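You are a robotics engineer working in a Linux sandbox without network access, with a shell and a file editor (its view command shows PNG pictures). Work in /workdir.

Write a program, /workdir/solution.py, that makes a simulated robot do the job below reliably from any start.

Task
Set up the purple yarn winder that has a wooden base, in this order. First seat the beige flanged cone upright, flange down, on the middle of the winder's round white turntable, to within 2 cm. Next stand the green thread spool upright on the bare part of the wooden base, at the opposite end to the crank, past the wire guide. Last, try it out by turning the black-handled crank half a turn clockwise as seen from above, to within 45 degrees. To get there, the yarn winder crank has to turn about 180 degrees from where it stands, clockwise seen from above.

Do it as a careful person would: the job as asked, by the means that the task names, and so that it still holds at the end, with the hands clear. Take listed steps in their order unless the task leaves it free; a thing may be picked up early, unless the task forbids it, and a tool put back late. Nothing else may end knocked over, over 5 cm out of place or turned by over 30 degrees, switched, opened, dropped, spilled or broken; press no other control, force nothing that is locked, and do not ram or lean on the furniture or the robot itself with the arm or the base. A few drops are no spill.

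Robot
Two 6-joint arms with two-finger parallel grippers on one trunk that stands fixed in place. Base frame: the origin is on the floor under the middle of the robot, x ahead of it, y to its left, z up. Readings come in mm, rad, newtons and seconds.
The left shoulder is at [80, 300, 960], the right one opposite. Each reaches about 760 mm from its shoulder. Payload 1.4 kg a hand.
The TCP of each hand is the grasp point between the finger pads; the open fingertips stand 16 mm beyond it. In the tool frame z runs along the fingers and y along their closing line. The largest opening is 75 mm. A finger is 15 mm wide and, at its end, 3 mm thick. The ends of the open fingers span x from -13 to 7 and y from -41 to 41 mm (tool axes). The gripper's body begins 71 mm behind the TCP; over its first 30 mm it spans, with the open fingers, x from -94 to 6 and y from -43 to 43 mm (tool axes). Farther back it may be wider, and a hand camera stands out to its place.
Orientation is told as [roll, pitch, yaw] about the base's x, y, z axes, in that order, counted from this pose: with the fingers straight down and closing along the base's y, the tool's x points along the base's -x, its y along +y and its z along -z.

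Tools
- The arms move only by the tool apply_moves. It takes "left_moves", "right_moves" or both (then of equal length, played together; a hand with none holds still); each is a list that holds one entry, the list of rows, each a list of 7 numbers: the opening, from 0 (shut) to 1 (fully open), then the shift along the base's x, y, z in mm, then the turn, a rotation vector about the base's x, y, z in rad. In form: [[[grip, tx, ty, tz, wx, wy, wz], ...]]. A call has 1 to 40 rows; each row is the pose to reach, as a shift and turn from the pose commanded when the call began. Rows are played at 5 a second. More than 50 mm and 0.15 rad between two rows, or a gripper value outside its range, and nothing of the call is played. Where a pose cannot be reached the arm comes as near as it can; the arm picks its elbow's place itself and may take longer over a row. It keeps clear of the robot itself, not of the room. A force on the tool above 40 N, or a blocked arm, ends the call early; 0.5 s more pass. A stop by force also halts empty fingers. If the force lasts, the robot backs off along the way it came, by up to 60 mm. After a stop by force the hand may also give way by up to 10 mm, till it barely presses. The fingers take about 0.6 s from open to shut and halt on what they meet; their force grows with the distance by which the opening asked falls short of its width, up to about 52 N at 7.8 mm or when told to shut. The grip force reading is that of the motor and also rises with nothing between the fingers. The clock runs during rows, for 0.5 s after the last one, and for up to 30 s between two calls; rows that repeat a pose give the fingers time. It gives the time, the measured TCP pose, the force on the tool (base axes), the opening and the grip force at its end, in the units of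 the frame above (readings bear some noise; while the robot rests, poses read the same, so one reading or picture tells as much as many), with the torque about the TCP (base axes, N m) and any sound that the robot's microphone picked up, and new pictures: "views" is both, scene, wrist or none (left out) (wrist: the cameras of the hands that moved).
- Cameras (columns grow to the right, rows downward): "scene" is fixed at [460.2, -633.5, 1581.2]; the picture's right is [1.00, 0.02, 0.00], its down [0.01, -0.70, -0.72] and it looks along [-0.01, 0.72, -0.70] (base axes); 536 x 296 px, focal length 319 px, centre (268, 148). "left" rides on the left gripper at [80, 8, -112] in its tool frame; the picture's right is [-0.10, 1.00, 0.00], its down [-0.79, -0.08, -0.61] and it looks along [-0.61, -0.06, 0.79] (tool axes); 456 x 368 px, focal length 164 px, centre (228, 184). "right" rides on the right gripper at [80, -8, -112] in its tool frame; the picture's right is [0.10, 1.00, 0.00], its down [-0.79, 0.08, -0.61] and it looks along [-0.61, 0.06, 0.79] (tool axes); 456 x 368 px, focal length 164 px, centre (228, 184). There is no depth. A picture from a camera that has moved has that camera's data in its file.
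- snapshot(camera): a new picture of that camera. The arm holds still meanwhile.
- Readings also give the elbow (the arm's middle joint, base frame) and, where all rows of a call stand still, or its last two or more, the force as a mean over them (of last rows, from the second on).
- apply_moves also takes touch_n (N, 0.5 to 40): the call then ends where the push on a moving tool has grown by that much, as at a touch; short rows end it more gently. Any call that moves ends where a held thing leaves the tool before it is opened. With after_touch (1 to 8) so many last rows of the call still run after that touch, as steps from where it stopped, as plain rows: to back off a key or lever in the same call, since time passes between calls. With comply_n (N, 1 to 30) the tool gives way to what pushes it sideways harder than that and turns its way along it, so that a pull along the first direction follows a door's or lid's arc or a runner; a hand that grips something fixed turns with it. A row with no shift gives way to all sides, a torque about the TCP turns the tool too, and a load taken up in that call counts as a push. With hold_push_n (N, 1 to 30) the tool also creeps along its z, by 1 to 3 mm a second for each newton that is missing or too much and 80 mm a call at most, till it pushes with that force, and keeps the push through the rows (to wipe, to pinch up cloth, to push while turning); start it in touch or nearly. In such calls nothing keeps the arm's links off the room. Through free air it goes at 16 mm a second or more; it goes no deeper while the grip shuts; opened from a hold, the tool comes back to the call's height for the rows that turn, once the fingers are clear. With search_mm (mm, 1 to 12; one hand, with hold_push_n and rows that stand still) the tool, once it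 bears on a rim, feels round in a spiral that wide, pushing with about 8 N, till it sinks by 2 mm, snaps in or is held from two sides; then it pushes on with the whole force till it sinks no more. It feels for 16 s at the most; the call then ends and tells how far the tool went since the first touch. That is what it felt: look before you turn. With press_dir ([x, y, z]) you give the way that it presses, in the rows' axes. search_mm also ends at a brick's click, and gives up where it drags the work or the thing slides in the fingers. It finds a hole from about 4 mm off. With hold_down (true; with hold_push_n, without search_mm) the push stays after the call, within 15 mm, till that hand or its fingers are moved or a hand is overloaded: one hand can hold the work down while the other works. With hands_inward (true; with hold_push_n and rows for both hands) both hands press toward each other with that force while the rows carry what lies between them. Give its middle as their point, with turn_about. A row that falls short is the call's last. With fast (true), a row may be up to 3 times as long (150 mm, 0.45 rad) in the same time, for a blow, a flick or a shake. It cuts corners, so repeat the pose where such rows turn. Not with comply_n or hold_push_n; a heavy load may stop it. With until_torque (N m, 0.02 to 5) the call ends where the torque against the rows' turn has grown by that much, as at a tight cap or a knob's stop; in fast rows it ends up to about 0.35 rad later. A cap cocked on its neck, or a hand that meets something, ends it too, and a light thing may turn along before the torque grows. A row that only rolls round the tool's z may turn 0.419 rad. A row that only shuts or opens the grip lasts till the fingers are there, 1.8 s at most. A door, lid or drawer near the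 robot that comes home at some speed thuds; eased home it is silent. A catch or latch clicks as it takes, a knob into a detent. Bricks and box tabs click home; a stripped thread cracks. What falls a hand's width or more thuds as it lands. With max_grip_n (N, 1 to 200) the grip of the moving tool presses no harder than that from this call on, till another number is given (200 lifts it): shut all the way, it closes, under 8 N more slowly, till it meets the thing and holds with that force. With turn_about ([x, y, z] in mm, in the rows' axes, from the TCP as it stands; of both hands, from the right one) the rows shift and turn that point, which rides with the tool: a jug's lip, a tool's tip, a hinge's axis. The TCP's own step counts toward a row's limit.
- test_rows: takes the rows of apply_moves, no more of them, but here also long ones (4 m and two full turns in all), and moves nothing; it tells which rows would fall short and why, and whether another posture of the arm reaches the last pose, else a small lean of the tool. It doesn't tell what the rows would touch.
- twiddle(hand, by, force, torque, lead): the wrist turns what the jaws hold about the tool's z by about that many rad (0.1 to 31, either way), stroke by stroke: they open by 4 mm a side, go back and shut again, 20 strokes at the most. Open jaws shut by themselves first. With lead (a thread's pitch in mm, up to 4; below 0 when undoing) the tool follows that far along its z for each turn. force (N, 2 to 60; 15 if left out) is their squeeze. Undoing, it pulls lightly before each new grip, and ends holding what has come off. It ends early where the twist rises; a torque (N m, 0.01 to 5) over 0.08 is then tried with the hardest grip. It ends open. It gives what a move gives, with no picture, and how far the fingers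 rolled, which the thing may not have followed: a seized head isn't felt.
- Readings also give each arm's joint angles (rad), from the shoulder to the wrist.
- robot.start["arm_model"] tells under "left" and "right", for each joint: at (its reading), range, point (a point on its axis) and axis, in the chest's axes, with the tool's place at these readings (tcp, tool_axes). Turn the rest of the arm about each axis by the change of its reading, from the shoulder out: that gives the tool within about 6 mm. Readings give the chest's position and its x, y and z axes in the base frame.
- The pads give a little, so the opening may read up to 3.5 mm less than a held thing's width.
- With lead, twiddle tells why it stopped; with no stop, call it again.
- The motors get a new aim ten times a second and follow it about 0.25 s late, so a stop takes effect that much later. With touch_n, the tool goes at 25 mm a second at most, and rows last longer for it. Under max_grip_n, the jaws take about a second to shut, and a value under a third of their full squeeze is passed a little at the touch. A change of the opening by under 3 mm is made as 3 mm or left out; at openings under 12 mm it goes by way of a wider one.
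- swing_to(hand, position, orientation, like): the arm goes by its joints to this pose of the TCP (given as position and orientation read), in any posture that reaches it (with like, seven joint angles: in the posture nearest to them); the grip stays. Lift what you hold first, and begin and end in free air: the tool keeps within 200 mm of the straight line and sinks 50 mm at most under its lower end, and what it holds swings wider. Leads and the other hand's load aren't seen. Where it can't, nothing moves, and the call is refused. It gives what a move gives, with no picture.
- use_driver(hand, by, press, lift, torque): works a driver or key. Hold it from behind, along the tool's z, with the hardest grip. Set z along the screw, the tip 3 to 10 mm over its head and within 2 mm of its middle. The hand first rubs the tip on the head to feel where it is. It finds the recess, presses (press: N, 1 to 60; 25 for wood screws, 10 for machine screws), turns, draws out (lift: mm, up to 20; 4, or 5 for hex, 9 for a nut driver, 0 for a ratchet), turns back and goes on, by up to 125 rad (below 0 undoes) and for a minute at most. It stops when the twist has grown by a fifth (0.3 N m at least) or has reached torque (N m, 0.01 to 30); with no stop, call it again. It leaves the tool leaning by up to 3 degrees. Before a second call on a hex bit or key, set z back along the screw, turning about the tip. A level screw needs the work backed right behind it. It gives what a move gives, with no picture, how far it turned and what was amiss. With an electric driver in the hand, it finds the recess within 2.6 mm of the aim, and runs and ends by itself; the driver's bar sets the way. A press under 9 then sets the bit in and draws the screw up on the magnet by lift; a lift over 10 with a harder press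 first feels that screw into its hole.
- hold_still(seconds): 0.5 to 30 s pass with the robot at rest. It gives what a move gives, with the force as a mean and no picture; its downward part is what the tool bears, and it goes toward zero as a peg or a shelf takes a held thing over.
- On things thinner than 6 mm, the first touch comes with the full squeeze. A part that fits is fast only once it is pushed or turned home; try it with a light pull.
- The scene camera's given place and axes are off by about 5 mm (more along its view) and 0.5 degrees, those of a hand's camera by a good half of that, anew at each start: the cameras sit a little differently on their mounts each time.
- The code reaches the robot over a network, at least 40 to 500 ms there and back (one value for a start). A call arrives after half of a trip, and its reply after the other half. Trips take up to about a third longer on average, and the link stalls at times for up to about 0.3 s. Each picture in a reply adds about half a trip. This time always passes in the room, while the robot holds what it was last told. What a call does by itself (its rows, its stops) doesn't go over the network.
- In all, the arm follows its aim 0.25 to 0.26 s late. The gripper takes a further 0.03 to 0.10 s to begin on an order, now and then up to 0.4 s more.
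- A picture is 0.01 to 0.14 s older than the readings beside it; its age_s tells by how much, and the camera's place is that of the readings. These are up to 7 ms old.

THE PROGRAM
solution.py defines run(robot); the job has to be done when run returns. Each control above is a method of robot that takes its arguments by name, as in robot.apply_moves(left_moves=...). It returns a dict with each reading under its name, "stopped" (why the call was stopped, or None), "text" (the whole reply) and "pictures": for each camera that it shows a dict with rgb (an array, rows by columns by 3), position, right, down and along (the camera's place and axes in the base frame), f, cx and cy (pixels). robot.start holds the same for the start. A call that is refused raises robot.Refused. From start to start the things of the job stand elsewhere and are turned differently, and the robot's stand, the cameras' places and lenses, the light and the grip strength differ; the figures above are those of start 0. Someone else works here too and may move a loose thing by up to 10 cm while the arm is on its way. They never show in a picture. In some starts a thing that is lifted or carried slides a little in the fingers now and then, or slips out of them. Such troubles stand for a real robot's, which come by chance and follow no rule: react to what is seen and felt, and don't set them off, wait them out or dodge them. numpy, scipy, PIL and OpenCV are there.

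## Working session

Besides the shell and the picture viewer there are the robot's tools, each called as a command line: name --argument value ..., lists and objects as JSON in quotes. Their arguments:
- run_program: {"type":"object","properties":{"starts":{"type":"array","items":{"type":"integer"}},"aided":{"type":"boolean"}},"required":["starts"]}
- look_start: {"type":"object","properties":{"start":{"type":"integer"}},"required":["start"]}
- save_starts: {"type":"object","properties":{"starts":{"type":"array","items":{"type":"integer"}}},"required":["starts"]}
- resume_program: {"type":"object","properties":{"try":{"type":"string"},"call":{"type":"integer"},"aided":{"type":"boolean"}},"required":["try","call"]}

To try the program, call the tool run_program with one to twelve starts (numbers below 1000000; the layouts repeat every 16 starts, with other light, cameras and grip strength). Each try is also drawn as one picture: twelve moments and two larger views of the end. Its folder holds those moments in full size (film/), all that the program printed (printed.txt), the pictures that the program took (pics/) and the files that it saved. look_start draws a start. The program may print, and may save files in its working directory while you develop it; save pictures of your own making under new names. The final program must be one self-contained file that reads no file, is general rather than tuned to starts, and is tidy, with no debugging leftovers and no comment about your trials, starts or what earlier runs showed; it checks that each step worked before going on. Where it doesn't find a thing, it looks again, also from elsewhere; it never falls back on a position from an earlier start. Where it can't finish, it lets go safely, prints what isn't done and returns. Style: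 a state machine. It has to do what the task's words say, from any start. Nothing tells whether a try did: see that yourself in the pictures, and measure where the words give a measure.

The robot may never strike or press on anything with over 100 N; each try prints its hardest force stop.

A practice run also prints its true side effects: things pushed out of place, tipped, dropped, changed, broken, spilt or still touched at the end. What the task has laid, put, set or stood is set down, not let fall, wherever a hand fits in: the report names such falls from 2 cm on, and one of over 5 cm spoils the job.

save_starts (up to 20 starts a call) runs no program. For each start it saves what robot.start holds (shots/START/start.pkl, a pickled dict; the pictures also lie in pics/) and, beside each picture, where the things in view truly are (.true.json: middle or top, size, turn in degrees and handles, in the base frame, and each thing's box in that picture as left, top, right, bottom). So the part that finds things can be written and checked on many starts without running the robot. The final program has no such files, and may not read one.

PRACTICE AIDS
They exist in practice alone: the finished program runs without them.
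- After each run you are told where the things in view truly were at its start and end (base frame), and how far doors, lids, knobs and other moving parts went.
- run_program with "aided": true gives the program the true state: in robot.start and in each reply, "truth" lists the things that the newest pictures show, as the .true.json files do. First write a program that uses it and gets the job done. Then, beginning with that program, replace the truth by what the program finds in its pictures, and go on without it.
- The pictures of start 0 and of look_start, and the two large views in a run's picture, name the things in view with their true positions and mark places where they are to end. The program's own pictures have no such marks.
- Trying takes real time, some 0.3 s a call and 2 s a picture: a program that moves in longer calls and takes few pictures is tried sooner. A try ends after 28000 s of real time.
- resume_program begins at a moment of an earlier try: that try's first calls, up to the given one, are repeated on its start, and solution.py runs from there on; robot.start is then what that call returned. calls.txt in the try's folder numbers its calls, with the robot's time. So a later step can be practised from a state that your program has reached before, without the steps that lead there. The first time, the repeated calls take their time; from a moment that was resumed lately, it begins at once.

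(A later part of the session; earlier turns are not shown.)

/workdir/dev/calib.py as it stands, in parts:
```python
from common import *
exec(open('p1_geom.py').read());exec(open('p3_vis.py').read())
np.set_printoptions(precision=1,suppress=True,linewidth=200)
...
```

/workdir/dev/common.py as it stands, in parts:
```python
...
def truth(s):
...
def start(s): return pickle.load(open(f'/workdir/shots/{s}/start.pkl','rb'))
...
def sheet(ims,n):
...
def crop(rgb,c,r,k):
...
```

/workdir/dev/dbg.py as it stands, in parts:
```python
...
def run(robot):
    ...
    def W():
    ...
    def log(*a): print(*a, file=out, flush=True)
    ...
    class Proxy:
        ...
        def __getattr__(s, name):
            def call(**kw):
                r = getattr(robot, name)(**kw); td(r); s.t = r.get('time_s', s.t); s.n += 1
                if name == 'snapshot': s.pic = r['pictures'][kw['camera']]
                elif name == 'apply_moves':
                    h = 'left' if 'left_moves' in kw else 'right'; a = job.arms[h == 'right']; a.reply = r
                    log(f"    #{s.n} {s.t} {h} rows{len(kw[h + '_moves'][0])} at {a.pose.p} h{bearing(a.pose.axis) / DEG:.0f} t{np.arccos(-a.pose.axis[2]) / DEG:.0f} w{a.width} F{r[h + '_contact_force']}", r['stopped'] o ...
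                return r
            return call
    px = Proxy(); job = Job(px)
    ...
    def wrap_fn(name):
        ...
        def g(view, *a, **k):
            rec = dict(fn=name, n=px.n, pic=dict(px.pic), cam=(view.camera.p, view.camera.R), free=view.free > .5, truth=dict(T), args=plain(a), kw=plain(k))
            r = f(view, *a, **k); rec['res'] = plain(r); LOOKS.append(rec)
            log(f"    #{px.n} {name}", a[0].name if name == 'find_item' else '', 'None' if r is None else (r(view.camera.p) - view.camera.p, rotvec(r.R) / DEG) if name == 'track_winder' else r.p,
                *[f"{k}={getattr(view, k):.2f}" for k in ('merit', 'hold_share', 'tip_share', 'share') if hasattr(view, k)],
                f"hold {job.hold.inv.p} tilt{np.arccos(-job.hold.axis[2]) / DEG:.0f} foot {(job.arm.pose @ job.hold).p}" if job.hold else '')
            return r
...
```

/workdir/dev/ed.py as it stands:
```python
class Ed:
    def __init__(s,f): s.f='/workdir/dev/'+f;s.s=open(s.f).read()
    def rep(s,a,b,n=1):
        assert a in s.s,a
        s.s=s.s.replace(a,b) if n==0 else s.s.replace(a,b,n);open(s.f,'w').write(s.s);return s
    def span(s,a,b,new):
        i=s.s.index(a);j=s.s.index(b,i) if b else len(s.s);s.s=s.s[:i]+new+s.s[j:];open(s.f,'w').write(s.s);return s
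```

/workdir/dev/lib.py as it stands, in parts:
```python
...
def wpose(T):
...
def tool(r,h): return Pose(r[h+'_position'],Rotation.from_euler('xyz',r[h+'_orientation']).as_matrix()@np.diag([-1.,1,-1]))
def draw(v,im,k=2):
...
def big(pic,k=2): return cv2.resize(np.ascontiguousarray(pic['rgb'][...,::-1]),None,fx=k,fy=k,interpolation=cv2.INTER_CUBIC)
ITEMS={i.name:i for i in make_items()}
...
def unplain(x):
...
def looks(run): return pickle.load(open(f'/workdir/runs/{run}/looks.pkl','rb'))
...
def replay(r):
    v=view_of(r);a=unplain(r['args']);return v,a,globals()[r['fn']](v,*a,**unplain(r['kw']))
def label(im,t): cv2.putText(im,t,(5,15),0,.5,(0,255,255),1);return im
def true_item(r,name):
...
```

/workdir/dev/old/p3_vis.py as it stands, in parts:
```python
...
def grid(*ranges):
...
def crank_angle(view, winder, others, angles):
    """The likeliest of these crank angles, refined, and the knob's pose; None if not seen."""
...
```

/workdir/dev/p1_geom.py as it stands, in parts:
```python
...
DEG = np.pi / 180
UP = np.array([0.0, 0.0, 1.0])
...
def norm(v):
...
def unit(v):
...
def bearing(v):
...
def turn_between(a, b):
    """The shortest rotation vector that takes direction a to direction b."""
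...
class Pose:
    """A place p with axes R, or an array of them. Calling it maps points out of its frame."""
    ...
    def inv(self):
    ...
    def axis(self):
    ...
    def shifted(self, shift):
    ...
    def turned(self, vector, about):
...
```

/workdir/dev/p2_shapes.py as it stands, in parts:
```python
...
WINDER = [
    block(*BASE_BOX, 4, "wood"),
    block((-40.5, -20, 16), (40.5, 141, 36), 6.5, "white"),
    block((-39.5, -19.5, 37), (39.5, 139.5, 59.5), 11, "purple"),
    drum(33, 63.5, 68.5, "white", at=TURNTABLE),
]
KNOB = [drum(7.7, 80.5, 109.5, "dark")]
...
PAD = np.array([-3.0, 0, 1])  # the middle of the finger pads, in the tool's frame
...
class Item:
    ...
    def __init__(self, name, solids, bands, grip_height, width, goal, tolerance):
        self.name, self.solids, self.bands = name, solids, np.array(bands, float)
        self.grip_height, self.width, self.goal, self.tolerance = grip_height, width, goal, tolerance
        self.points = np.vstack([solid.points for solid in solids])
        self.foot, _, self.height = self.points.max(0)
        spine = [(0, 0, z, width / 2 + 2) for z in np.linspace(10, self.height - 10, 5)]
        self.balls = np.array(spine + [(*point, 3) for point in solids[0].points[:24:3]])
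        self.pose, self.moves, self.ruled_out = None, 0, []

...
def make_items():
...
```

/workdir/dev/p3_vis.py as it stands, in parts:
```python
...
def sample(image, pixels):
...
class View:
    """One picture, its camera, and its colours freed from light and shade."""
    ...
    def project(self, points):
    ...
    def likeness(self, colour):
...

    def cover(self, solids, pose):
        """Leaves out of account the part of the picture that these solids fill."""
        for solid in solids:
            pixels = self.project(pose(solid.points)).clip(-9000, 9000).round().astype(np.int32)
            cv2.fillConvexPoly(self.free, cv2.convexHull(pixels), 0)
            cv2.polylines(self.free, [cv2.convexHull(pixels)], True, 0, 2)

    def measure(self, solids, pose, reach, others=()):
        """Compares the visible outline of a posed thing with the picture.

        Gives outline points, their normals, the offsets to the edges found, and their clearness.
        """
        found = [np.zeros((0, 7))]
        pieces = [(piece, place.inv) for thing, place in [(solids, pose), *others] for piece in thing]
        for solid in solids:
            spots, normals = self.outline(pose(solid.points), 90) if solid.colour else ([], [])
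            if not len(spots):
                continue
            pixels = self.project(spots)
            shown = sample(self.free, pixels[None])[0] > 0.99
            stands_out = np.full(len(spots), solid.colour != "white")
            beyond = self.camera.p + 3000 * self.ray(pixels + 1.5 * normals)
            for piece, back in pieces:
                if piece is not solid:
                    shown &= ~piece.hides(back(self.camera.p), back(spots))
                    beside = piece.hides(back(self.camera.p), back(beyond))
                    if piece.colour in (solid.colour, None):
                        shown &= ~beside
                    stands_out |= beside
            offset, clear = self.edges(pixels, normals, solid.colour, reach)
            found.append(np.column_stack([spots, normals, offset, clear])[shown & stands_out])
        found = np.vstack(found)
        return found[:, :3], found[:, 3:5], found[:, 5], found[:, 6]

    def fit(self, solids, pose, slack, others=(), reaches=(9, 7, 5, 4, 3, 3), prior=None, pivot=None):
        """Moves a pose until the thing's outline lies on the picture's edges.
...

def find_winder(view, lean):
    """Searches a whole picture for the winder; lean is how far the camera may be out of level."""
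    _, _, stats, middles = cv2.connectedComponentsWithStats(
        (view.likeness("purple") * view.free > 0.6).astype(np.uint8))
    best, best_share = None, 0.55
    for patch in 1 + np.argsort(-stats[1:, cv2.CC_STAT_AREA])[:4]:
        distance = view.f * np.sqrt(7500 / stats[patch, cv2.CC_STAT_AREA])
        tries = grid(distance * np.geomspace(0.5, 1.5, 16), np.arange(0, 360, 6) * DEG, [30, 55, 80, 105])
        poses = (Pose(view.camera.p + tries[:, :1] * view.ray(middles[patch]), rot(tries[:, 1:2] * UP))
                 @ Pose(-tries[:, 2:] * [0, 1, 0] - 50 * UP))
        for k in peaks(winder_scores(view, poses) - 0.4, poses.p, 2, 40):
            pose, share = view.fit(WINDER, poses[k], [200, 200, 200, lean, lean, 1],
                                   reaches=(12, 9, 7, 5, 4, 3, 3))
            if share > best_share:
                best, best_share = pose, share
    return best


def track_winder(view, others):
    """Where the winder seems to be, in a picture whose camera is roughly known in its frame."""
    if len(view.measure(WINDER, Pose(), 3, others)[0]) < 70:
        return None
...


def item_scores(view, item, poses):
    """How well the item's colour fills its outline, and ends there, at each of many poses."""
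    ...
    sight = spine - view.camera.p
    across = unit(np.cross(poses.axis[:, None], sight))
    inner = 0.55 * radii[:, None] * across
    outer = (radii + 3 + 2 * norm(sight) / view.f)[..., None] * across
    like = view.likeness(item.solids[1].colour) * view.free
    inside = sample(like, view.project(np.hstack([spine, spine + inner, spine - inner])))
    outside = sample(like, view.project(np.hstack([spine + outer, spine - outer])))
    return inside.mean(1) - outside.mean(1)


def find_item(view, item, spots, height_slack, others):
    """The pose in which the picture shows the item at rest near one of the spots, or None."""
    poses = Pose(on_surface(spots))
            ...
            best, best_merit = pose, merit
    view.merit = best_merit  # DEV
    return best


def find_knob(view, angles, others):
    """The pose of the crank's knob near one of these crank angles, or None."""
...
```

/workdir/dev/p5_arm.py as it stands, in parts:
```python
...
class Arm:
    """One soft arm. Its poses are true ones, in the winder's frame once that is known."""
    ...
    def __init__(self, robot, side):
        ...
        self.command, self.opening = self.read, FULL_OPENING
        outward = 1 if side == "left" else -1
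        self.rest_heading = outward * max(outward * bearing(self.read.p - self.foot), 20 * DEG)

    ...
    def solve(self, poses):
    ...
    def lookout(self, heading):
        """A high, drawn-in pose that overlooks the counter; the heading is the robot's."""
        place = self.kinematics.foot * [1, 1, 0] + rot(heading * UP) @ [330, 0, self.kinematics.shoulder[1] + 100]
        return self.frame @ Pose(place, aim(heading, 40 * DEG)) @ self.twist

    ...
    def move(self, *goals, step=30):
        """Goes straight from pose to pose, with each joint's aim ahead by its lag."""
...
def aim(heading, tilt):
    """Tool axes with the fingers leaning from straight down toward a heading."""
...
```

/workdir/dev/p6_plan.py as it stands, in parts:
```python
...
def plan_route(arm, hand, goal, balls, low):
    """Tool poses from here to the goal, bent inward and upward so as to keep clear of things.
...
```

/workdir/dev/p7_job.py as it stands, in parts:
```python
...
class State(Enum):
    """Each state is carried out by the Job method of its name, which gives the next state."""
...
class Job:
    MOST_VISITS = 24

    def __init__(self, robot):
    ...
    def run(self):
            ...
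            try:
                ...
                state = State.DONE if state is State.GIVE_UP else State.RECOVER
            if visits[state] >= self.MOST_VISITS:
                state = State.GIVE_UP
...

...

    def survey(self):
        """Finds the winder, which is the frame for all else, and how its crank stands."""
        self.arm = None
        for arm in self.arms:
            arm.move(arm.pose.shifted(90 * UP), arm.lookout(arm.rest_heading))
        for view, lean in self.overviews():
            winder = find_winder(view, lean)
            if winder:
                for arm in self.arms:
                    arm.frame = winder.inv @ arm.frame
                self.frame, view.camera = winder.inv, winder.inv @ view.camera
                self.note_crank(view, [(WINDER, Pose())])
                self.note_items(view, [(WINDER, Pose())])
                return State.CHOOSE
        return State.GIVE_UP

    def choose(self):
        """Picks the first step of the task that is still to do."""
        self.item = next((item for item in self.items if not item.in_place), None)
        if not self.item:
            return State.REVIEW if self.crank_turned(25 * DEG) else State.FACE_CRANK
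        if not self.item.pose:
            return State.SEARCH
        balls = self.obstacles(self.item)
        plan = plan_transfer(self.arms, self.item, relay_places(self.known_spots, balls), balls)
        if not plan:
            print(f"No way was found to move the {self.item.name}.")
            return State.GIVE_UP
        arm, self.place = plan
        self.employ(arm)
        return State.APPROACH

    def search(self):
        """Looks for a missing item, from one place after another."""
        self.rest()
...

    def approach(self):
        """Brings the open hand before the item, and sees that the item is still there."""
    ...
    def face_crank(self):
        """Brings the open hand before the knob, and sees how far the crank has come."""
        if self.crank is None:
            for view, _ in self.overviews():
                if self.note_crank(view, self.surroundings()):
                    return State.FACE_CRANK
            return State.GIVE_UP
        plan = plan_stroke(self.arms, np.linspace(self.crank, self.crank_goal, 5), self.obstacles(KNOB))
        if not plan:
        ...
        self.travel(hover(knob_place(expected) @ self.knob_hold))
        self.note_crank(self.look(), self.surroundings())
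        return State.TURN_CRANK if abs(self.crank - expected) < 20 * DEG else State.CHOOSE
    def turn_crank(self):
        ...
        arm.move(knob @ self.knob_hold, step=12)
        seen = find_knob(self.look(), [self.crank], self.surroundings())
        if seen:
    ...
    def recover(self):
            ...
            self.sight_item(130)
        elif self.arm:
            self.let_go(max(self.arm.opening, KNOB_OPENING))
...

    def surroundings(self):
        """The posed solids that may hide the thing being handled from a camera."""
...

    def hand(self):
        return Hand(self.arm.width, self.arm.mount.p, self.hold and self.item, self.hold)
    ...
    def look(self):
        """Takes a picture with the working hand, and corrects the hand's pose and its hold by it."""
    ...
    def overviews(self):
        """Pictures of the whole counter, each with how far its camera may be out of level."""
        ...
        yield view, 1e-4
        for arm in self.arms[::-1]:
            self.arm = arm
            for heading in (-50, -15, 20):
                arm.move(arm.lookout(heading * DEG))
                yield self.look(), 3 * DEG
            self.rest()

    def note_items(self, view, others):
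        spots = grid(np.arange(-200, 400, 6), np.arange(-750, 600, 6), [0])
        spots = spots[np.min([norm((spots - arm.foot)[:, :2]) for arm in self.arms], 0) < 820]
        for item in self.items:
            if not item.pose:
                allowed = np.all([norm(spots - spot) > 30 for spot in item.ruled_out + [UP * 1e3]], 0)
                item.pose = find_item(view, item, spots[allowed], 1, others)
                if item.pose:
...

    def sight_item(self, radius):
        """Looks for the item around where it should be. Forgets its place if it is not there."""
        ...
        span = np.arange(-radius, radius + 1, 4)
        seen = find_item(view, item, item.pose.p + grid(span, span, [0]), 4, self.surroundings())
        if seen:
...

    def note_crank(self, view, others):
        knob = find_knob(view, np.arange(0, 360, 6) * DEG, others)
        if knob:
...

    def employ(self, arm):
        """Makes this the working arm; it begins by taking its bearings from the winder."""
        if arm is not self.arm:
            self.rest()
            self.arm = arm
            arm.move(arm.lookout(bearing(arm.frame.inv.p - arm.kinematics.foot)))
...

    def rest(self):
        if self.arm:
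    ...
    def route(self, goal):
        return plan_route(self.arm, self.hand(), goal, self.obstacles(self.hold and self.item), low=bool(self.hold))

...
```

View /workdir/dev/v.png

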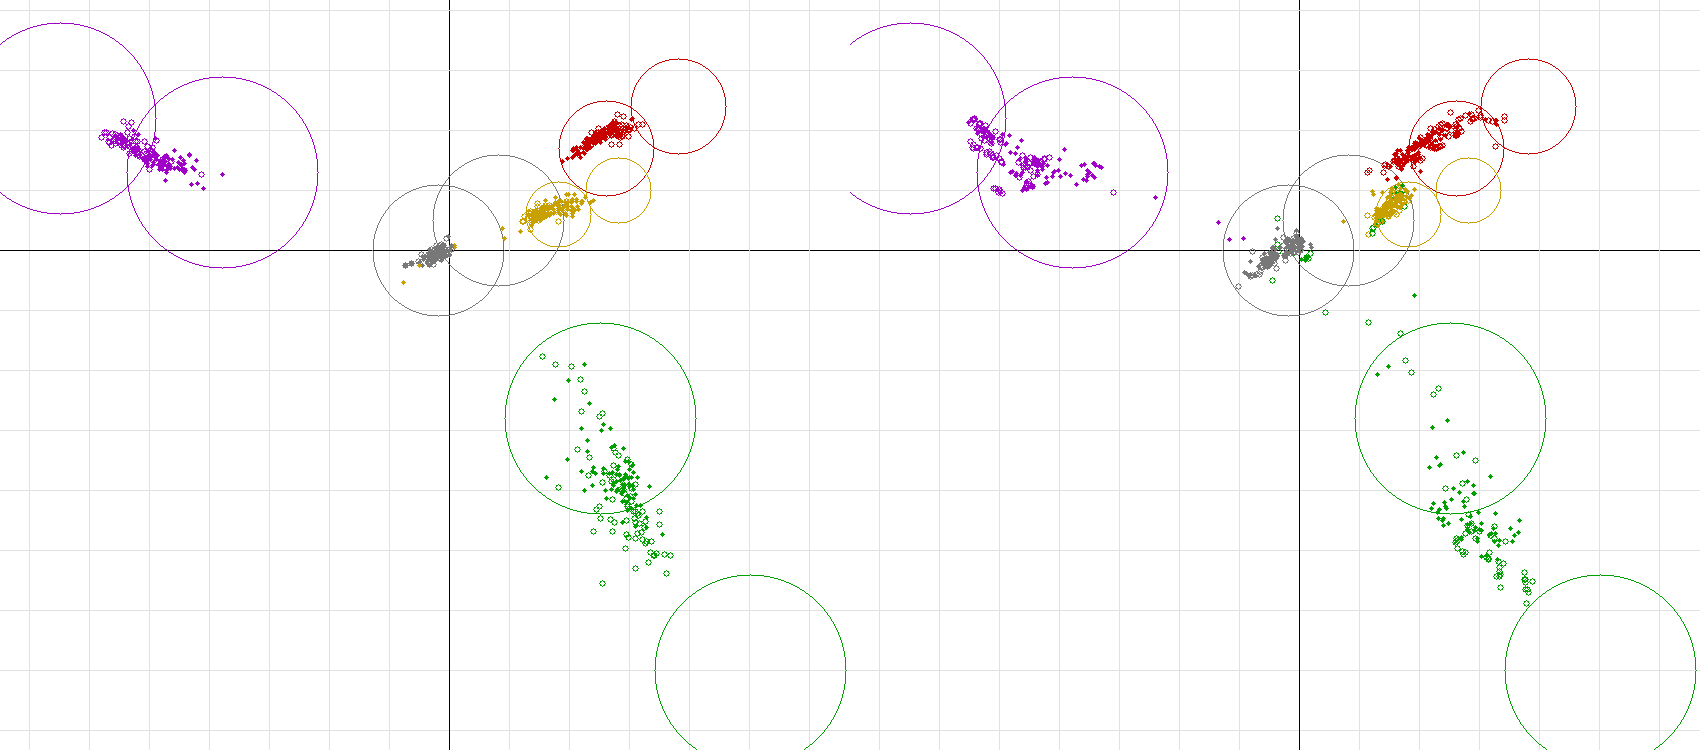

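```bash
cd /workdir/dev && python3 - <<'E'
from ed import Ed
Ed('p3_vis.py').span('    "wood"','}\n','''    "wood": ((0.18, 0.15), (0.31, 0.22), 0.06),
    "purple": ((-0.33, 0.11), (-0.55, 0.19), 0.13),
    "white": ((-0.07, -0.03), (0.03, 0.02), 0.08),
    "beige": ((0.14, 0.055), (0.21, 0.08), 0.04),
    "green": ((0.2, -0.25), (0.37, -0.55), 0.12),
''')
E
cat > t_scene.py <<'E'
from lib import *
from multiprocessing import Pool
def one(s):
    T=truth(s);v=View(start(s)['pictures']['scene']);W=find_winder(v,1e-4);Wt=wpose(T)
    if W is None: return s,None
    o=[norm(W.p-Wt.p),v.fit(WINDER,W,[1e-3]*6,reaches=(3,))[1]];v.camera=W.inv@v.camera;ot=[(WINDER,Pose())]
    spots=grid(np.arange(-200,400,6),np.arange(-750,600,6),[0])
    for it in make_items():
        tr=true_item({'truth':T},it.name);near=norm(spots-tr)<40
        P=find_item(v,it,spots[near],1,ot);m=v.merit;P2=find_item(v,it,spots[~near],1,ot);m2=v.merit if P2 and norm(P2.p-tr)>30 else 0
        o+=[norm(P.p-tr) if P else 99,m,m2]
    k=find_knob(v,np.arange(0,360,6)*DEG,ot);o+=[abs(crank_angle(k)/DEG) if k else 99]
    return s,o
R=Pool(2).map(one,list(range(16))+list(range(100,160)))
np.set_printoptions(precision=2)
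print('Werr Wshare | cone err merit false | spool err merit false | crank')
for s,o in R:
    if o is None or o[0]>30 or o[2]>6 or o[5]>6 or o[3]<o[4]+.1 or o[6]<o[7]+.1 or o[8]>8: print(s,s%16,np.array(o))
print(np.percentile([o for s,o in R if o],[0,10,50,90,100],axis=0))
E
cat > t_looks.py <<'E'
from lib import *
from multiprocessing import Pool
import sys
def one(run):
    out=[];k=Counter()
    for r in looks(run):
        key=r['fn']+(r['args'][0][1] if r['fn']=='find_item' else '')+('S' if r['pic']['rgb'].shape[0]<300 else '')
        k[key]+=1
        if k[key]>(20 if key=='track_winder' else 6) or r['fn']=='find_winder': continue
        v,a,res=replay(r);old=unplain(r['res'])
        if r['fn']=='track_winder':
            val=v.fit(WINDER,res,[1e-3]*6,a[0],reaches=(3,))[1] if res else 0;q=v.camera([0,0,140])
        else: val=(v.merit if r['fn']=='find_item' else v.share) if res else 0;q=np.zeros(3)
        out.append((key,run,r['n'],val,norm(res(q)-old(q)) if res and old else -1 if res else -2 if old else -3))
    return out
runs=[p.split('/')[-2] for pat in sys.argv[1:] for p in sorted(glob.glob(f'/workdir/runs/{pat}*/looks.pkl'))]
R=sum(Pool(2).map(one,runs),[])
np.set_printoptions(precision=2)
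for key in sorted({r[0] for r in R}):
    X=np.array([r[3:] for r in R if r[0]==key]);ok=X[:,0]>0
    print(key,len(X),'val',np.percentile(X[ok,0],[0,10,50,90]),'moved',np.percentile(X[X[:,1]>=0,1],[50,90,100]),'gained',(X[:,1]==-1).sum(),'lost',[r[1:3] for r in R if r[0]==key and r[4]==-2][:8],'never',(X[:,1]==-3).sum())
E
export OMP_NUM_THREADS=1 OPENBLAS_NUM_THREADS=1; python3 t_scene.py; python3 t_looks.py 006 007
```

```text
Werr Wshare | cone err merit false | spool err merit false | crank
102 6 [13.12  0.81  0.59  1.43  0.    2.81  0.87  1.15  0.22]
105 9 [10.94  0.8   1.32  1.4   0.67 99.    0.65  0.    0.14]
108 12 [ 9.7   0.89  0.27  1.38  0.   99.    0.65  0.    0.69]
115 3 [10.42  0.81 17.22  1.    0.    2.51  1.12  0.    0.41]
138 10 [ 8.84  0.96 12.65  0.67  0.    2.28  1.29  0.    3.53]
157 13 [ 6.7   0.91  0.91  1.31  0.   99.    0.65  0.    1.43]
[[ 2.18  0.78  0.27  0.67  0.    0.07  0.65  0.    0.04]
 [ 5.    0.86  0.64  1.19  0.    1.    0.87  0.    0.12]
 [ 9.32  0.91  1.54  1.39  0.    1.96  1.17  0.    0.64]
 [17.29  0.94  3.34  1.42  0.    3.81  1.3   0.88  4.28]
 [25.71  0.96 17.22  1.44  0.69 99.    1.34  1.15  5.41]]
find_itemcone 38 val [1.24 1.31 1.38 1.45] moved [0.5  1.86 3.56] gained 1 lost [] never 4
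find_itemconeS 12 val [1.37 1.38 1.4  1.42] moved [  1.53 535.93 536.79] gained 0 lost [] never 0
find_itemspool 15 val [1.41 1.42 1.42 1.44] moved [0.28 0.84 1.62] gained 0 lost [] never 0
find_itemspoolS 7 val [0.73 0.94 1.12 1.23] moved [0.12 0.38 0.67] gained 0 lost [] never 0
find_knob 6 val [0.84 0.85 0.94 0.96] moved [0. 0. 0.] gained 0 lost [] never 0
find_knobS 7 val [0.84 0.85 0.86 0.87] moved [0. 0. 0.] gained 0 lost [] never 0
track_winder 140 val [0.65 0.82 0.94 0.97] moved [ 0.72  1.54 11.83] gained 3 lost [] never 9
```

```bash
cd /workdir/dev && cat > z.py <<'E'
from lib import *
ims=[];full=[]
for s,n in ((102,'spool'),(105,'spool'),(108,'spool'),(157,'spool'),(115,'cone'),(138,'cone')):
    T=truth(s);pic=start(s)['pictures']['scene'];v=View(pic);W=find_winder(v,1e-4);v.camera=W.inv@v.camera;it=ITEMS[n]
    P=Pose(true_item({'truth':T},n));P2,sh=v.fit(it.solids,P,[10,10,1,1e-3,1e-3,1e-3],reaches=(5,4,3));print(s,P2.p-P.p,sh,item_scores(v,it,P[None])*100)
    c=v.project(P([0,0,30]))
    ims.append(np.vstack([crop(pic['rgb'],c,22,6),crop(draw(v,big(pic,6),6)[...,::-1],c*6,132,1),crop(np.dstack([v.likeness(it.solids[1].colour)*255]*3).astype(np.uint8),c,22,6)]))
    if s in(102,115,138): full.append(big(pic,1))
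cv2.imwrite('v.png',sheet([sheet(ims,6),sheet(full,3)],1)[:1090])
E
python3 z.py
```

```text
102 [-2.1  2.   0. ] 0.6451612903225806 [63.9]
105 [0.2 0.4 0. ] 0.5263157894736842 [3.6]
108 [1.1 1.4 0. ] 0.5294117647058824 [1.1]
157 [-0.6 -0.   0. ] 0.3888888888888889 [-0.2]
115 [0.1 1.6 0. ] 0.5 [82.8]
138 [-0.3  1.1  0. ] 0.3561643835616438 [49.5]
```

View /workdir/dev/v.png

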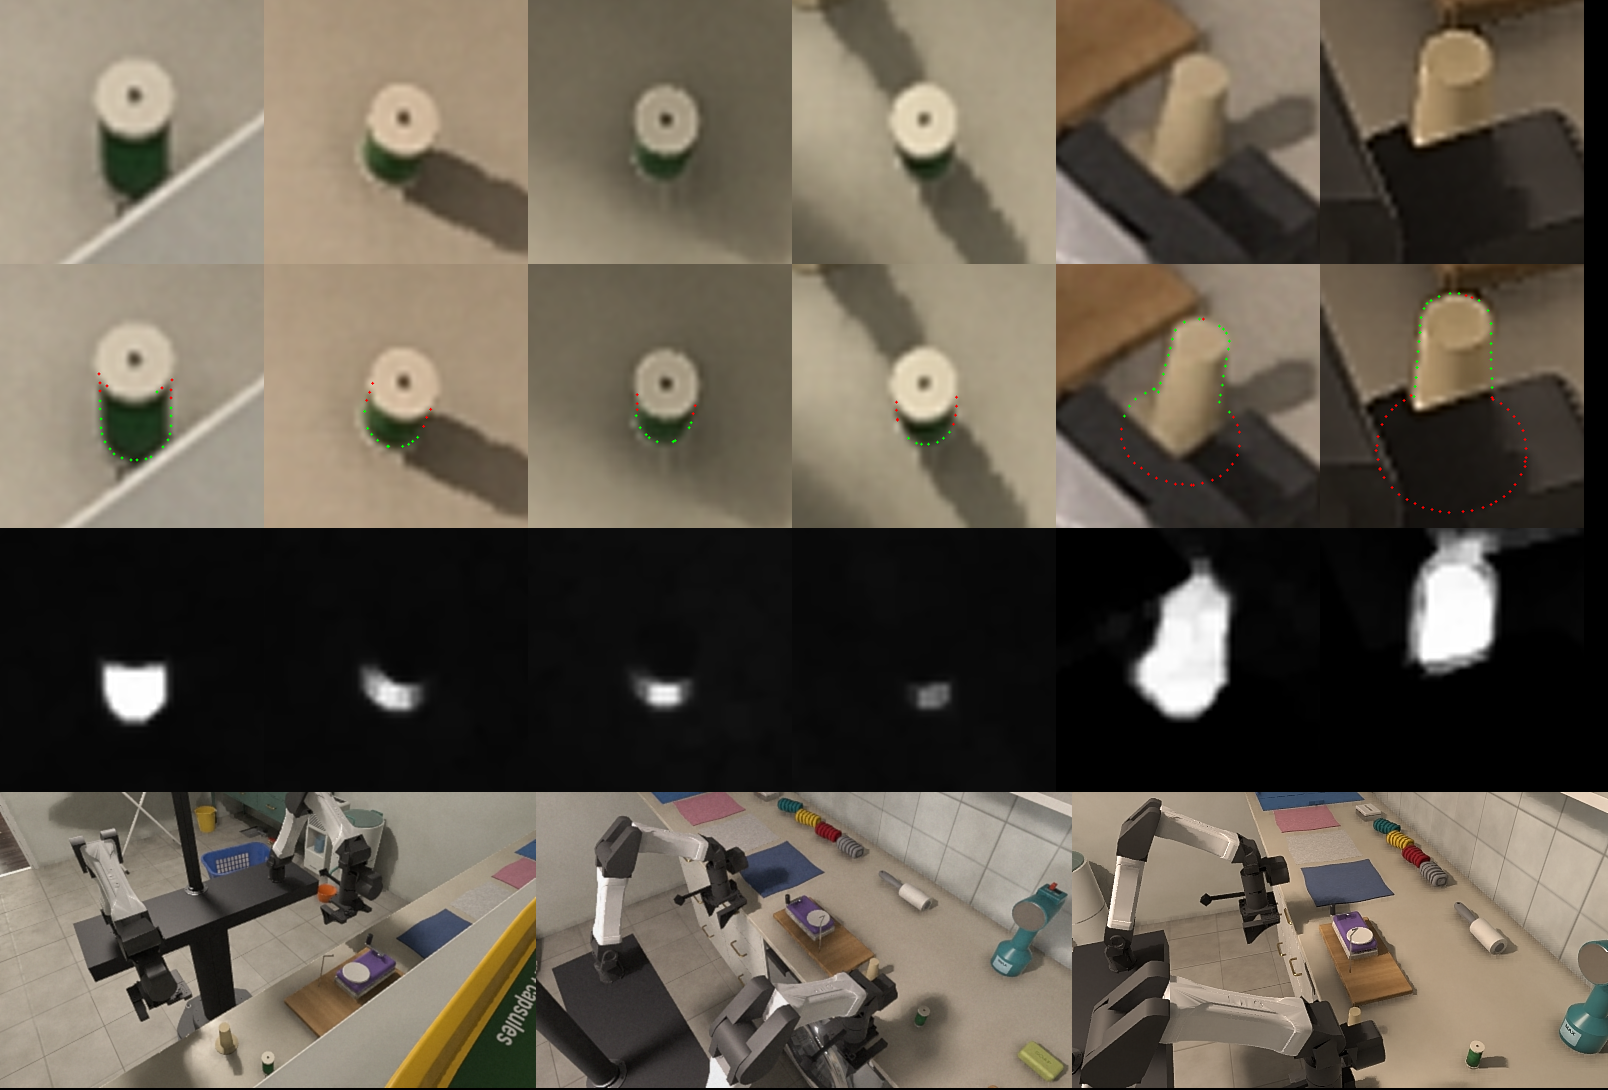

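```bash
cd /workdir/dev && python3 - <<'E'
from ed import Ed
e=Ed('p3_vis.py')
e.span("    across = unit(np.cross(poses.axis","    outside = sample",'''    across = unit(np.cross(poses.axis[:, None], sight))
    front = spine + 0.7 * radii[:, None] * np.cross(poses.axis[:, None], across)
    inner = 0.5 * radii[:, None] * across
    outer = (radii + 3 + 2 * norm(sight) / view.f)[..., None] * across
    like = view.likeness(item.solids[1].colour) * view.free
    inside = sample(like, view.project(np.hstack([front, front + inner, front - inner])))
''')
e.rep('''    """The pose in which the picture shows the item at rest near one of the spots, or None."""''','''    """The pose, if any, in which the item is seen at rest near one of the spots, and its merit."""''')
e.rep("    view.merit = best_merit  # DEV\n    return best\n","    view.merit = best_merit  # DEV\n    return best, best_merit\n")
e.span("    def cover(self","    def measure","")
Ed('p2_shapes.py').rep("self.pose, self.moves, self.ruled_out = None, 0, []","self.pose, self.moves = None, 0")
e=Ed('p5_arm.py')
e.rep('''        outward = 1 if side == "left" else -1
        self.rest_heading = outward * max(outward * bearing''','''        self.outward = 1 if side == "left" else -1
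        self.rest_heading = self.outward * max(self.outward * bearing''').rep("aim(heading, 40 * DEG)","aim(heading, 46 * DEG)")
e=Ed('p7_job.py')
e.span("    def survey(self)","    def choose",'''    def survey(self):
        """Draws the arms up and finds the winder, which is the frame for all else."""
        if not self.frame:
            for arm in self.arms:
                arm.move(arm.pose.shifted(90 * UP), arm.lookout(arm.rest_heading))
        for view, lean in self.overviews():
            winder = find_winder(view, lean)
            if winder:
                self.rebase(winder.turned(turn_between(winder.axis, UP), view.camera.p))
                return State.SEARCH
        print("The winder was not found.")
        return State.GIVE_UP

    def search(self):
        """Looks for the crank and the items whose places are unknown, until it is sure of them."""
        merits = {item: 0 for item in self.items if not item.pose}
        spots = grid(np.arange(-300, 400, 6), np.arange(-750, 750, 6), [0])
        spots = spots[np.min([norm((spots - arm.foot)[:, :2]) for arm in self.arms], 0) < 820]
        for view, lean in self.overviews():
            if self.crank is None:
                self.note_crank(view)
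            for item in merits:
                pose, merit = find_item(view, item, spots, 1 + 40 * lean, self.surroundings(item))
                if merit > merits[item]:
                    item.pose, merits[item] = pose, merit
            if self.crank is not None and all(merit > 1.25 for merit in merits.values()):
                break
        self.known_spots += [item.pose.p for item in merits if item.pose]
        return State.CHOOSE

''')
e.span('''    def search(self):
        """Looks for a missing''',"    def approach","")
e.span("        if self.crank is None:\n            for view, _ in self.overviews():\n                if self.note_crank","        plan = plan_stroke","        if self.crank is None:\n            return State.SEARCH\n")
e.rep("self.note_crank(self.look(), self.surroundings())","self.note_crank(self.look())",0)
e.rep("[self.crank], self.surroundings())","[self.crank], self.surroundings(KNOB))")
e.span("    def surroundings","        if self.arm:",'''    def surroundings(self, apart_from):
        """The posed solids that may hide an item or the knob from a camera."""
        things = [(item.solids, item.pose) for item in self.items if item.pose and item is not apart_from]
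''')
e.rep("    def hand(self):",'''    def rebase(self, winder):
        """Refers all that is known to the winder at this pose."""
        self.frame = winder.inv @ (self.frame or Pose())
        self.known_spots = [winder.inv(spot) for spot in self.known_spots]
        for arm in self.arms:
            arm.frame = winder.inv @ arm.frame
        for item in self.items:
            item.pose = None

    def hand(self):''')
e.span("        for arm in self.arms[::-1]:","    def sight_item",'''        for arm in self.arms[::-1]:
            for aside in (30, 0, 70):
                yield self.overlook(arm, aside * DEG), 3 * DEG

    def overlook(self, arm, aside=0):
        """Makes this the working arm, and looks from on high toward the winder or outward of it."""
        if arm is not self.arm:
            self.rest()
        self.arm = arm
        heading = bearing(self.frame.inv.p - arm.kinematics.foot) if self.frame else 0
        arm.move(*self.route(arm.lookout(heading + arm.outward * aside)))
        return self.look()

''')
e.rep("seen = find_item(view, item, item.pose.p + grid(span, span, [0]), 4, self.surroundings())","seen, _ = find_item(view, item, item.pose.p + grid(span, span, [0]), 4, self.surroundings(item))")
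e.rep("    def note_crank(self, view, others):\n        knob = find_knob(view, np.arange(0, 360, 6) * DEG, others)","    def note_crank(self, view):\n        knob = find_knob(view, np.arange(0, 360, 6) * DEG, self.surroundings(KNOB))")
e.span("    def employ(self","    def rest(","")
e.rep("        self.employ(arm)\n","        if arm is not self.arm:\n            self.overlook(arm)\n",0)
e.rep("        return plan_route(","        if not self.frame:\n            return [goal]\n        return plan_route(")
e.rep("    MOST_VISITS = 24\n","    MOST_VISITS = {State.SURVEY: 4, State.SEARCH: 6, State.CHOOSE: 50, State.APPROACH: 20}\n")
e.rep("if visits[state] >= self.MOST_VISITS:","if visits[state] >= self.MOST_VISITS.get(state, 12):")
e=Ed('dbg.py')
e.rep("r = f(view, *a, **k); rec","r0 = r = f(view, *a, **k); r = r[0] if isinstance(r, tuple) else r; rec").rep("            return r\n        globals","            return r0\n        globals")
Ed('lib.py').rep("return v,a,globals()[r['fn']](v,*a,**unplain(r['kw']))","x=globals()[r['fn']](v,*a,**unplain(r['kw']));return v,a,x[0] if isinstance(x,tuple) else x")
Ed('t_scene.py').rep("1,ot);m=","1,ot)[0];m=").rep("1,ot);m2=","1,ot)[0];m2=")
E
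export OMP_NUM_THREADS=1 OPENBLAS_NUM_THREADS=1; python3 t_scene.py; python3 t_looks.py 006 007 | head -4; ./mk.sh
```

```text
Werr Wshare | cone err merit false | spool err merit false | crank
102 6 [13.12  0.81  0.48  1.41  0.    2.82  1.13  1.03  0.22]
115 3 [10.42  0.81 18.91  1.02  0.    2.81  1.22  0.    0.41]
138 10 [ 8.84  0.96 99.    0.65  0.    2.1   1.32  0.    3.53]
156 12 [ 5.72  0.78 99.    0.65  0.    4.04  1.16  0.    0.25]
157 13 [ 6.7   0.91  0.99  1.3   0.   99.    0.65  0.    1.43]
[[ 2.18  0.78  0.21  0.65  0.    0.56  0.65  0.    0.04]
 [ 5.    0.86  0.69  1.13  0.    1.03  1.11  0.    0.12]
 [ 9.32  0.91  1.54  1.38  0.    1.98  1.26  0.    0.64]
 [17.29  0.94  3.31  1.41  0.    3.58  1.32  0.87  4.28]
 [25.71  0.96 99.    1.43  0.72 99.    1.34  1.03  5.41]]
find_itemcone 38 val [1.25 1.3  1.38 1.44] moved [0.44 1.14 3.38] gained 1 lost [] never 4
find_itemconeS 12 val [1.35 1.36 1.39 1.42] moved [  1.74 537.23 537.27] gained 0 lost [] never 0
find_itemspool 15 val [1.41 1.42 1.43 1.44] moved [0.51 1.07 1.15] gained 0 lost [] never 0
find_itemspoolS 7 val [1.07 1.15 1.24 1.27] moved [0.34 1.08 1.43] gained 0 lost [] never 0
1221 ../solution.py
```

run_program --starts '[1,4]' --aided true

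```text
start 1: the program ran to its end; ended at 94 s after 57 calls; force stops 0; side effects: none; picture: runs/011_start1/film.png
truly, at the start (base frame, mm): yarn cone middle [632.0, -201.0, 909.0], turned 10.0 degrees; yarn winder spindle top [665.0, 155.0, 942.0], turned -179.0 degrees; thread spool middle [787.0, -261.0, 902.0], turned 64.0 degrees; yarn winder's yarn stand top [668.0, 30.0, 890.0], turned -179.0 degrees; yarn winder crank middle [632.0, 249.0, 959.0], turned to -0.0 degrees (shut 0.0, open 360.0); tumble dryer start button middle [574.0, -238.0, 754.0], slid to -0.0 (shut 0.0, open 2.0); tumble dryer power button middle [571.0, -133.0, 754.0], slid to -0.0 (shut 0.0, open 2.0); tumble dryer water tank middle [637.0, 207.0, 762.0], slid to 0.0 (shut 0.0, open 200.0); yarn winder middle [665.0, 140.0, 946.0], turned -179.0 degrees; yarn winder spindle middle [665.0, 155.0, 939.0], turned to -0.0 degrees (shut 0.0, open 360.0); washing machine soap drawer middle [682.0, -435.0, 764.0], slid to 0.0 (shut 0.0, open 200.0); tumble dryer program dial middle [559.0, 22.0, 770.0], turned to -0.0 degrees (shut 0.0, open 315.0); stain brush middle [681.0, -500.0, 891.0], turned -89.0 degrees; washing machine program dial middle [595.0, -617.0, 770.0], turned to -0.0 degrees (shut 0.0, open 315.0); flannel middle [735.0, 510.0, 877.0], its own corners [[867.0, 647.0, 877.0], [607.0, 644.0, 877.0], [607.0, 381.0, 877.0], [867.0, 384.0, 877.0]], 100% lying open
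truly, at the end (base frame, mm): yarn cone middle [666.0, 154.0, 977.0], turned 50.0 degrees; yarn winder spindle top [665.0, 155.0, 942.0], turned -179.0 degrees; thread spool middle [787.0, -261.0, 902.0], turned 64.0 degrees; yarn winder's yarn stand top [668.0, 30.0, 890.0], turned -179.0 degrees; yarn winder crank middle [632.0, 249.0, 959.0], turned to 0.2 degrees (shut 0.0, open 360.0); stain brush middle [681.0, -500.0, 891.0], turned -89.0 degrees; yarn winder spindle middle [665.0, 155.0, 939.0], turned to 0.3 degrees (shut 0.0, open 360.0); yarn winder middle [665.0, 140.0, 946.0], turned -179.0 degrees; tumble dryer start button middle [574.0, -238.0, 754.0], slid to -0.0 (shut 0.0, open 2.0); flannel middle [735.0, 510.0, 877.0], its own corners [[867.0, 647.0, 877.0], [607.0, 644.0, 877.0], [607.0, 381.0, 877.0], [867.0, 384.0, 877.0]], 100% lying open; washing machine program dial middle [595.0, -617.0, 770.0], turned to -0.0 degrees (shut 0.0, open 315.0); sponge middle [684.0, -650.0, 890.0]; washing machine soap drawer middle [682.0, -435.0, 764.0], slid to 0.0 (shut 0.0, open 200.0); tumble dryer water tank middle [637.0, 207.0, 762.0], slid to 0.0 (shut 0.0, open 200.0)
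truly, parts that move: yarn winder crank turns from 0 (shut) to 360 (open) degrees: -0 at the start, -0 to 0.2 on the way, 0.2 at the end; tumble dryer start button slides from 0 (shut) to 2 (open) mm: -0 at the start, -0 to -0 on the way, -0 at the end; tumble dryer power button slides from 0 (shut) to 2 (open) mm: -0 at the start, -0 to -0 on the way, -0 at the end; tumble dryer water tank slides from 0 (shut) to 200 (open) mm: 0 at the start, 0 to 0 on the way, 0 at the end; yarn winder spindle turns from 0 (shut) to 360 (open) degrees: -0 at the start, -0 to 0.3 on the way, 0.3 at the end; washing machine soap drawer slides from 0 (shut) to 200 (open) mm: 0 at the start, 0 to 0 on the way, 0 at the end; tumble dryer program dial turns from 0 (shut) to 315 (open) degrees: -0 at the start, -0 to -0 on the way, -0 at the end; washing machine program dial turns from 0 (shut) to 315 (open) degrees: -0 at the start, -0 to -0 on the way, -0 at the end
No way was found to move the spool.
Not done: the spool is not in place; the crank has not made its half turn
est [ 1. 15. 68.]t0 [ 111. -401.   -0.]t0 cr-1 calls 57 t 93.8

start 4: the program ran to its end; ended at 133 s after 88 calls; force stops 0; side effects: none; picture: runs/011_start4/film.png
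truly, at the start (base frame, mm): yarn cone middle [174.0, -627.0, 918.0], turned 16.0 degrees; yarn winder spindle top [497.0, -385.0, 951.0], turned 134.0 degrees; thread spool middle [334.0, -725.0, 911.0], turned 88.0 degrees; yarn winder's yarn stand top [407.0, -472.0, 899.0], turned 134.0 degrees; yarn winder crank middle [544.0, -297.0, 968.0], turned to -0.0 degrees (shut 0.0, open 360.0); stain brush middle [38.0, -828.0, 900.0], turned -136.0 degrees; bar of laundry soap middle [158.0, -934.0, 897.0], turned -136.0 degrees; sponge middle [-70.0, -932.0, 900.0]
truly, at the end (base frame, mm): yarn cone middle [495.0, -384.0, 986.0], turned 87.0 degrees; yarn winder spindle top [498.0, -385.0, 951.0], turned 136.0 degrees; thread spool middle [402.0, -474.0, 927.0], turned 145.0 degrees; yarn winder's yarn stand top [407.0, -472.0, 899.0], turned 134.0 degrees; yarn winder crank middle [588.0, -342.0, 968.0], turned to 179.0 degrees (shut 0.0, open 360.0); stain brush middle [38.0, -828.0, 900.0], turned -136.0 degrees; washing machine soap drawer middle [87.0, -784.0, 773.0], slid to 0.0 (shut 0.0, open 200.0); bar of laundry soap middle [158.0, -934.0, 897.0], turned -136.0 degrees; sponge middle [-70.0, -932.0, 900.0]
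truly, parts that move: yarn winder crank turns from 0 (shut) to 360 (open) degrees: -0 at the start, -0.8 to 179 on the way, 179 at the end; yarn winder spindle turns from 0 (shut) to 360 (open) degrees: -0 at the start, -1.6 to -0 on the way, -1.6 at the end; tumble dryer water tank slides from 0 (shut) to 200 (open) mm: 0 at the start, 0 to 0 on the way, 0 at the end; stain spray trigger turns from 0 (shut) to 20 (open) degrees: -0 at the start, -0 to -0 on the way, -0 at the end; yarn winder spindle turns from 0 (shut) to 360 (open) degrees: 128.1 at the start, 128.1 to 358 on the way, 358 at the end; laundry chest duster drawer slides from 0 (shut) to 394 (open) mm: 0 at the start, 0 to 0 on the way, 0 at the end; washing machine soap drawer slides from 0 (shut) to 200 (open) mm: 0 at the start, 0 to 0 on the way, 0 at the end
The yarn winder is set up and tried out.
est [-2. 15. 68.]t0 [   1. -113.   16.]t0 cr178 calls 88 t 132.5
```

```bash
cd /workdir/dev && cat > z.py <<'E'
from lib import *
class Rb: pass
rb=Rb();rb.start=start(1);a=Arm(rb,'right');K=a.kinematics;print(K.upper,K.fore,K.palm,K.wrist,K.low/DEG,K.high/DEG)
for cz in (874,):
  for short,h in ((0,40),(8,45.6),(11,47.7),(11,52),(13,53)):
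    o=[]
    for t in range(58,76,2):
        d=np.arange(600,800,.5)
        P=Pose(np.c_[60+d,-300+0*d,cz+h+0*d],aim(0,t*DEG))@Pose(-PAD-short*UP)
        room=a.solve(P)[1];o.append(f"{t}:{d[room>0].max():.0f}/{P[0](a.mount.p)[2]-cz:.0f}")
    print(short,h,*o)
L=pickle.load(open('/workdir/runs/003_start1/log.pkl','rb'))
for i,r in enumerate(L[:16]):
    t=tool(r,'right');print(i,r['tag'],t.p,round(np.arccos(-t.axis[2])/DEG),'cmd',r['cmd'][0],round(np.arccos(-r['cmd'][1][2,2])/DEG),'eye',t(a.mount.p)-[0,0,874],r['right_contact_force'],list(r['pictures']))
ims=[]
for r in L:
    if 'scene' in r['pictures']:
        v=View(r['pictures']['scene'])
        for h in ('left','right'): ims.append(crop(r['pictures']['scene']['rgb'],v.project(tool(r,h)([80,0,-112])),20,6))
for s in (0,3,9,115,138,102):
    st=start(s);v=View(st['pictures']['scene']);ims.append(crop(st['pictures']['scene']['rgb'],v.project(tool(st,'right')([80,0,-112])),20,6));print(norm(v.camera.p-tool(st,'right')([80,0,-112]))/v.f)
cv2.imwrite('v.png',sheet(ims[:6]+ims[-6:],6))
E
python3 z.py
```

```text
263.991855934989 252.25671447951586 73.97741504941929 [ -44.     0.  -166.3] [-143.2  -88.     4.6  -74.2  -88.  -118. ] [143.2 118.  161.2 101.8  88.  118. ]
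0 40 58:706/30 60:713/25 62:720/20 64:726/15 66:732/10 68:738/6 70:744/1 72:748/-4 74:754/-8
8 45.6 58:710/39 60:718/34 62:724/29 64:732/24 66:738/19 68:744/14 70:750/9 72:755/4 74:760/-1
11 47.7 58:712/43 60:720/38 62:726/33 64:734/28 66:740/23 68:746/17 70:752/12 72:758/7 74:762/2
11 52 58:710/47 60:718/42 62:726/37 64:732/32 66:739/27 68:746/22 70:751/17 72:757/12 74:762/7
13 53 58:712/50 60:720/44 62:726/39 64:734/34 66:740/29 68:747/23 70:753/18 72:758/13 74:764/8
0  [ 394.8 -299.4  968.9] 2 cmd [ 393.7 -299.4  974.8] 1 eye [ 318.7 -308.2  208.6] [0.4, -0.5, -2.7] []
1  [ 451.5 -299.5 1060.3] 44 cmd [ 450. -300. 1060.] 45 eye [ 316.7 -307.4  210.3] [2.8, -1.4, 2.4] []
2  [ 451.5 -299.5 1060.3] 44 cmd [397.9 301.2 976. ] 0 eye [ 316.7 -307.4  210.3] [2.9, -0.9, 2.7] []
3  [ 451.5 -299.5 1060.3] 44 cmd [ 450.  300. 1060.] 45 eye [ 316.7 -307.4  210.3] [3.4, -1.2, 1.3] []
4 cam [ 758.1 -380.8 1005.3] 80 cmd [ 760. -385. 1004.] 80 eye [ 634.  -374.7   73.4] [-12.0, 2.5, -0.7] ['scene', 'right']
5 cam100 [ 760.3 -381.1  983.1] 81 cmd [ 760. -385.  974.] 80 eye [ 637.4 -374.5   48.7] [-6.0, 1.4, 0.3] []
6 cam92 [ 760.4 -381.6  975.7] 81 cmd [ 760. -385.  966.] 80 eye [ 637.5 -375.    41.3] [0.4, 0.4, 2.5] []
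7 cam84 [ 760.5 -381.5  967.9] 81 cmd [ 760. -385.  958.] 80 eye [ 637.6 -374.9   33.5] [0.4, -0.6, 2.0] ['scene', 'right']
8 cam76 [ 760.6 -381.6  960.5] 81 cmd [ 760. -385.  950.] 80 eye [ 637.7 -375.    26.1] [0.8, 0.2, 2.1] []
9 cam68 [ 760.7 -381.5  951.7] 81 cmd [ 760. -385.  942.] 80 eye [ 637.8 -374.9   17.3] [1.1, 0.6, 2.0] []
10 cam60 [ 761.9 -381.8  949.7] 81 cmd [ 760. -385.  934.] 80 eye [ 639.7 -375.6   13.7] [-1.1, 0.8, 3.3] []
11 cam52 [ 762.9 -382.3  951.4] 82 cmd [ 760. -385.  926.] 80 eye [ 641.6 -375.9   13.7] [-0.6, 0.2, 5.0] []
12 cam44 [ 764.2 -382.2  953.5] 83 cmd [ 760. -385.  918.] 80 eye [ 644.1 -376.2   13.5] [-2.4, 0.8, 5.3] []
13 cam36 [ 765.1 -382.4  955.6] 84 cmd [ 760. -385.  910.] 80 eye [ 646.3 -376.3   13.4] [-2.2, 1.1, 8.0] []
14 cam28 [ 766.6 -382.8  958. ] 86 cmd [ 760. -385.  902.] 80 eye [ 649.3 -376.9   13.3] [-3.9, 0.5, 8.0] ['scene', 'right']
15  [ 761.9 -383.1 1040.8] 79 cmd [ 760. -385. 1054.] 80 eye [ 637.6 -376.3  109.4] [2.9, -0.1, -0.6] []
2.1526904791808095
2.3522797027678775
2.5143011087991414
2.0863148402742144
1.704414509372637
2.705711463481978
```

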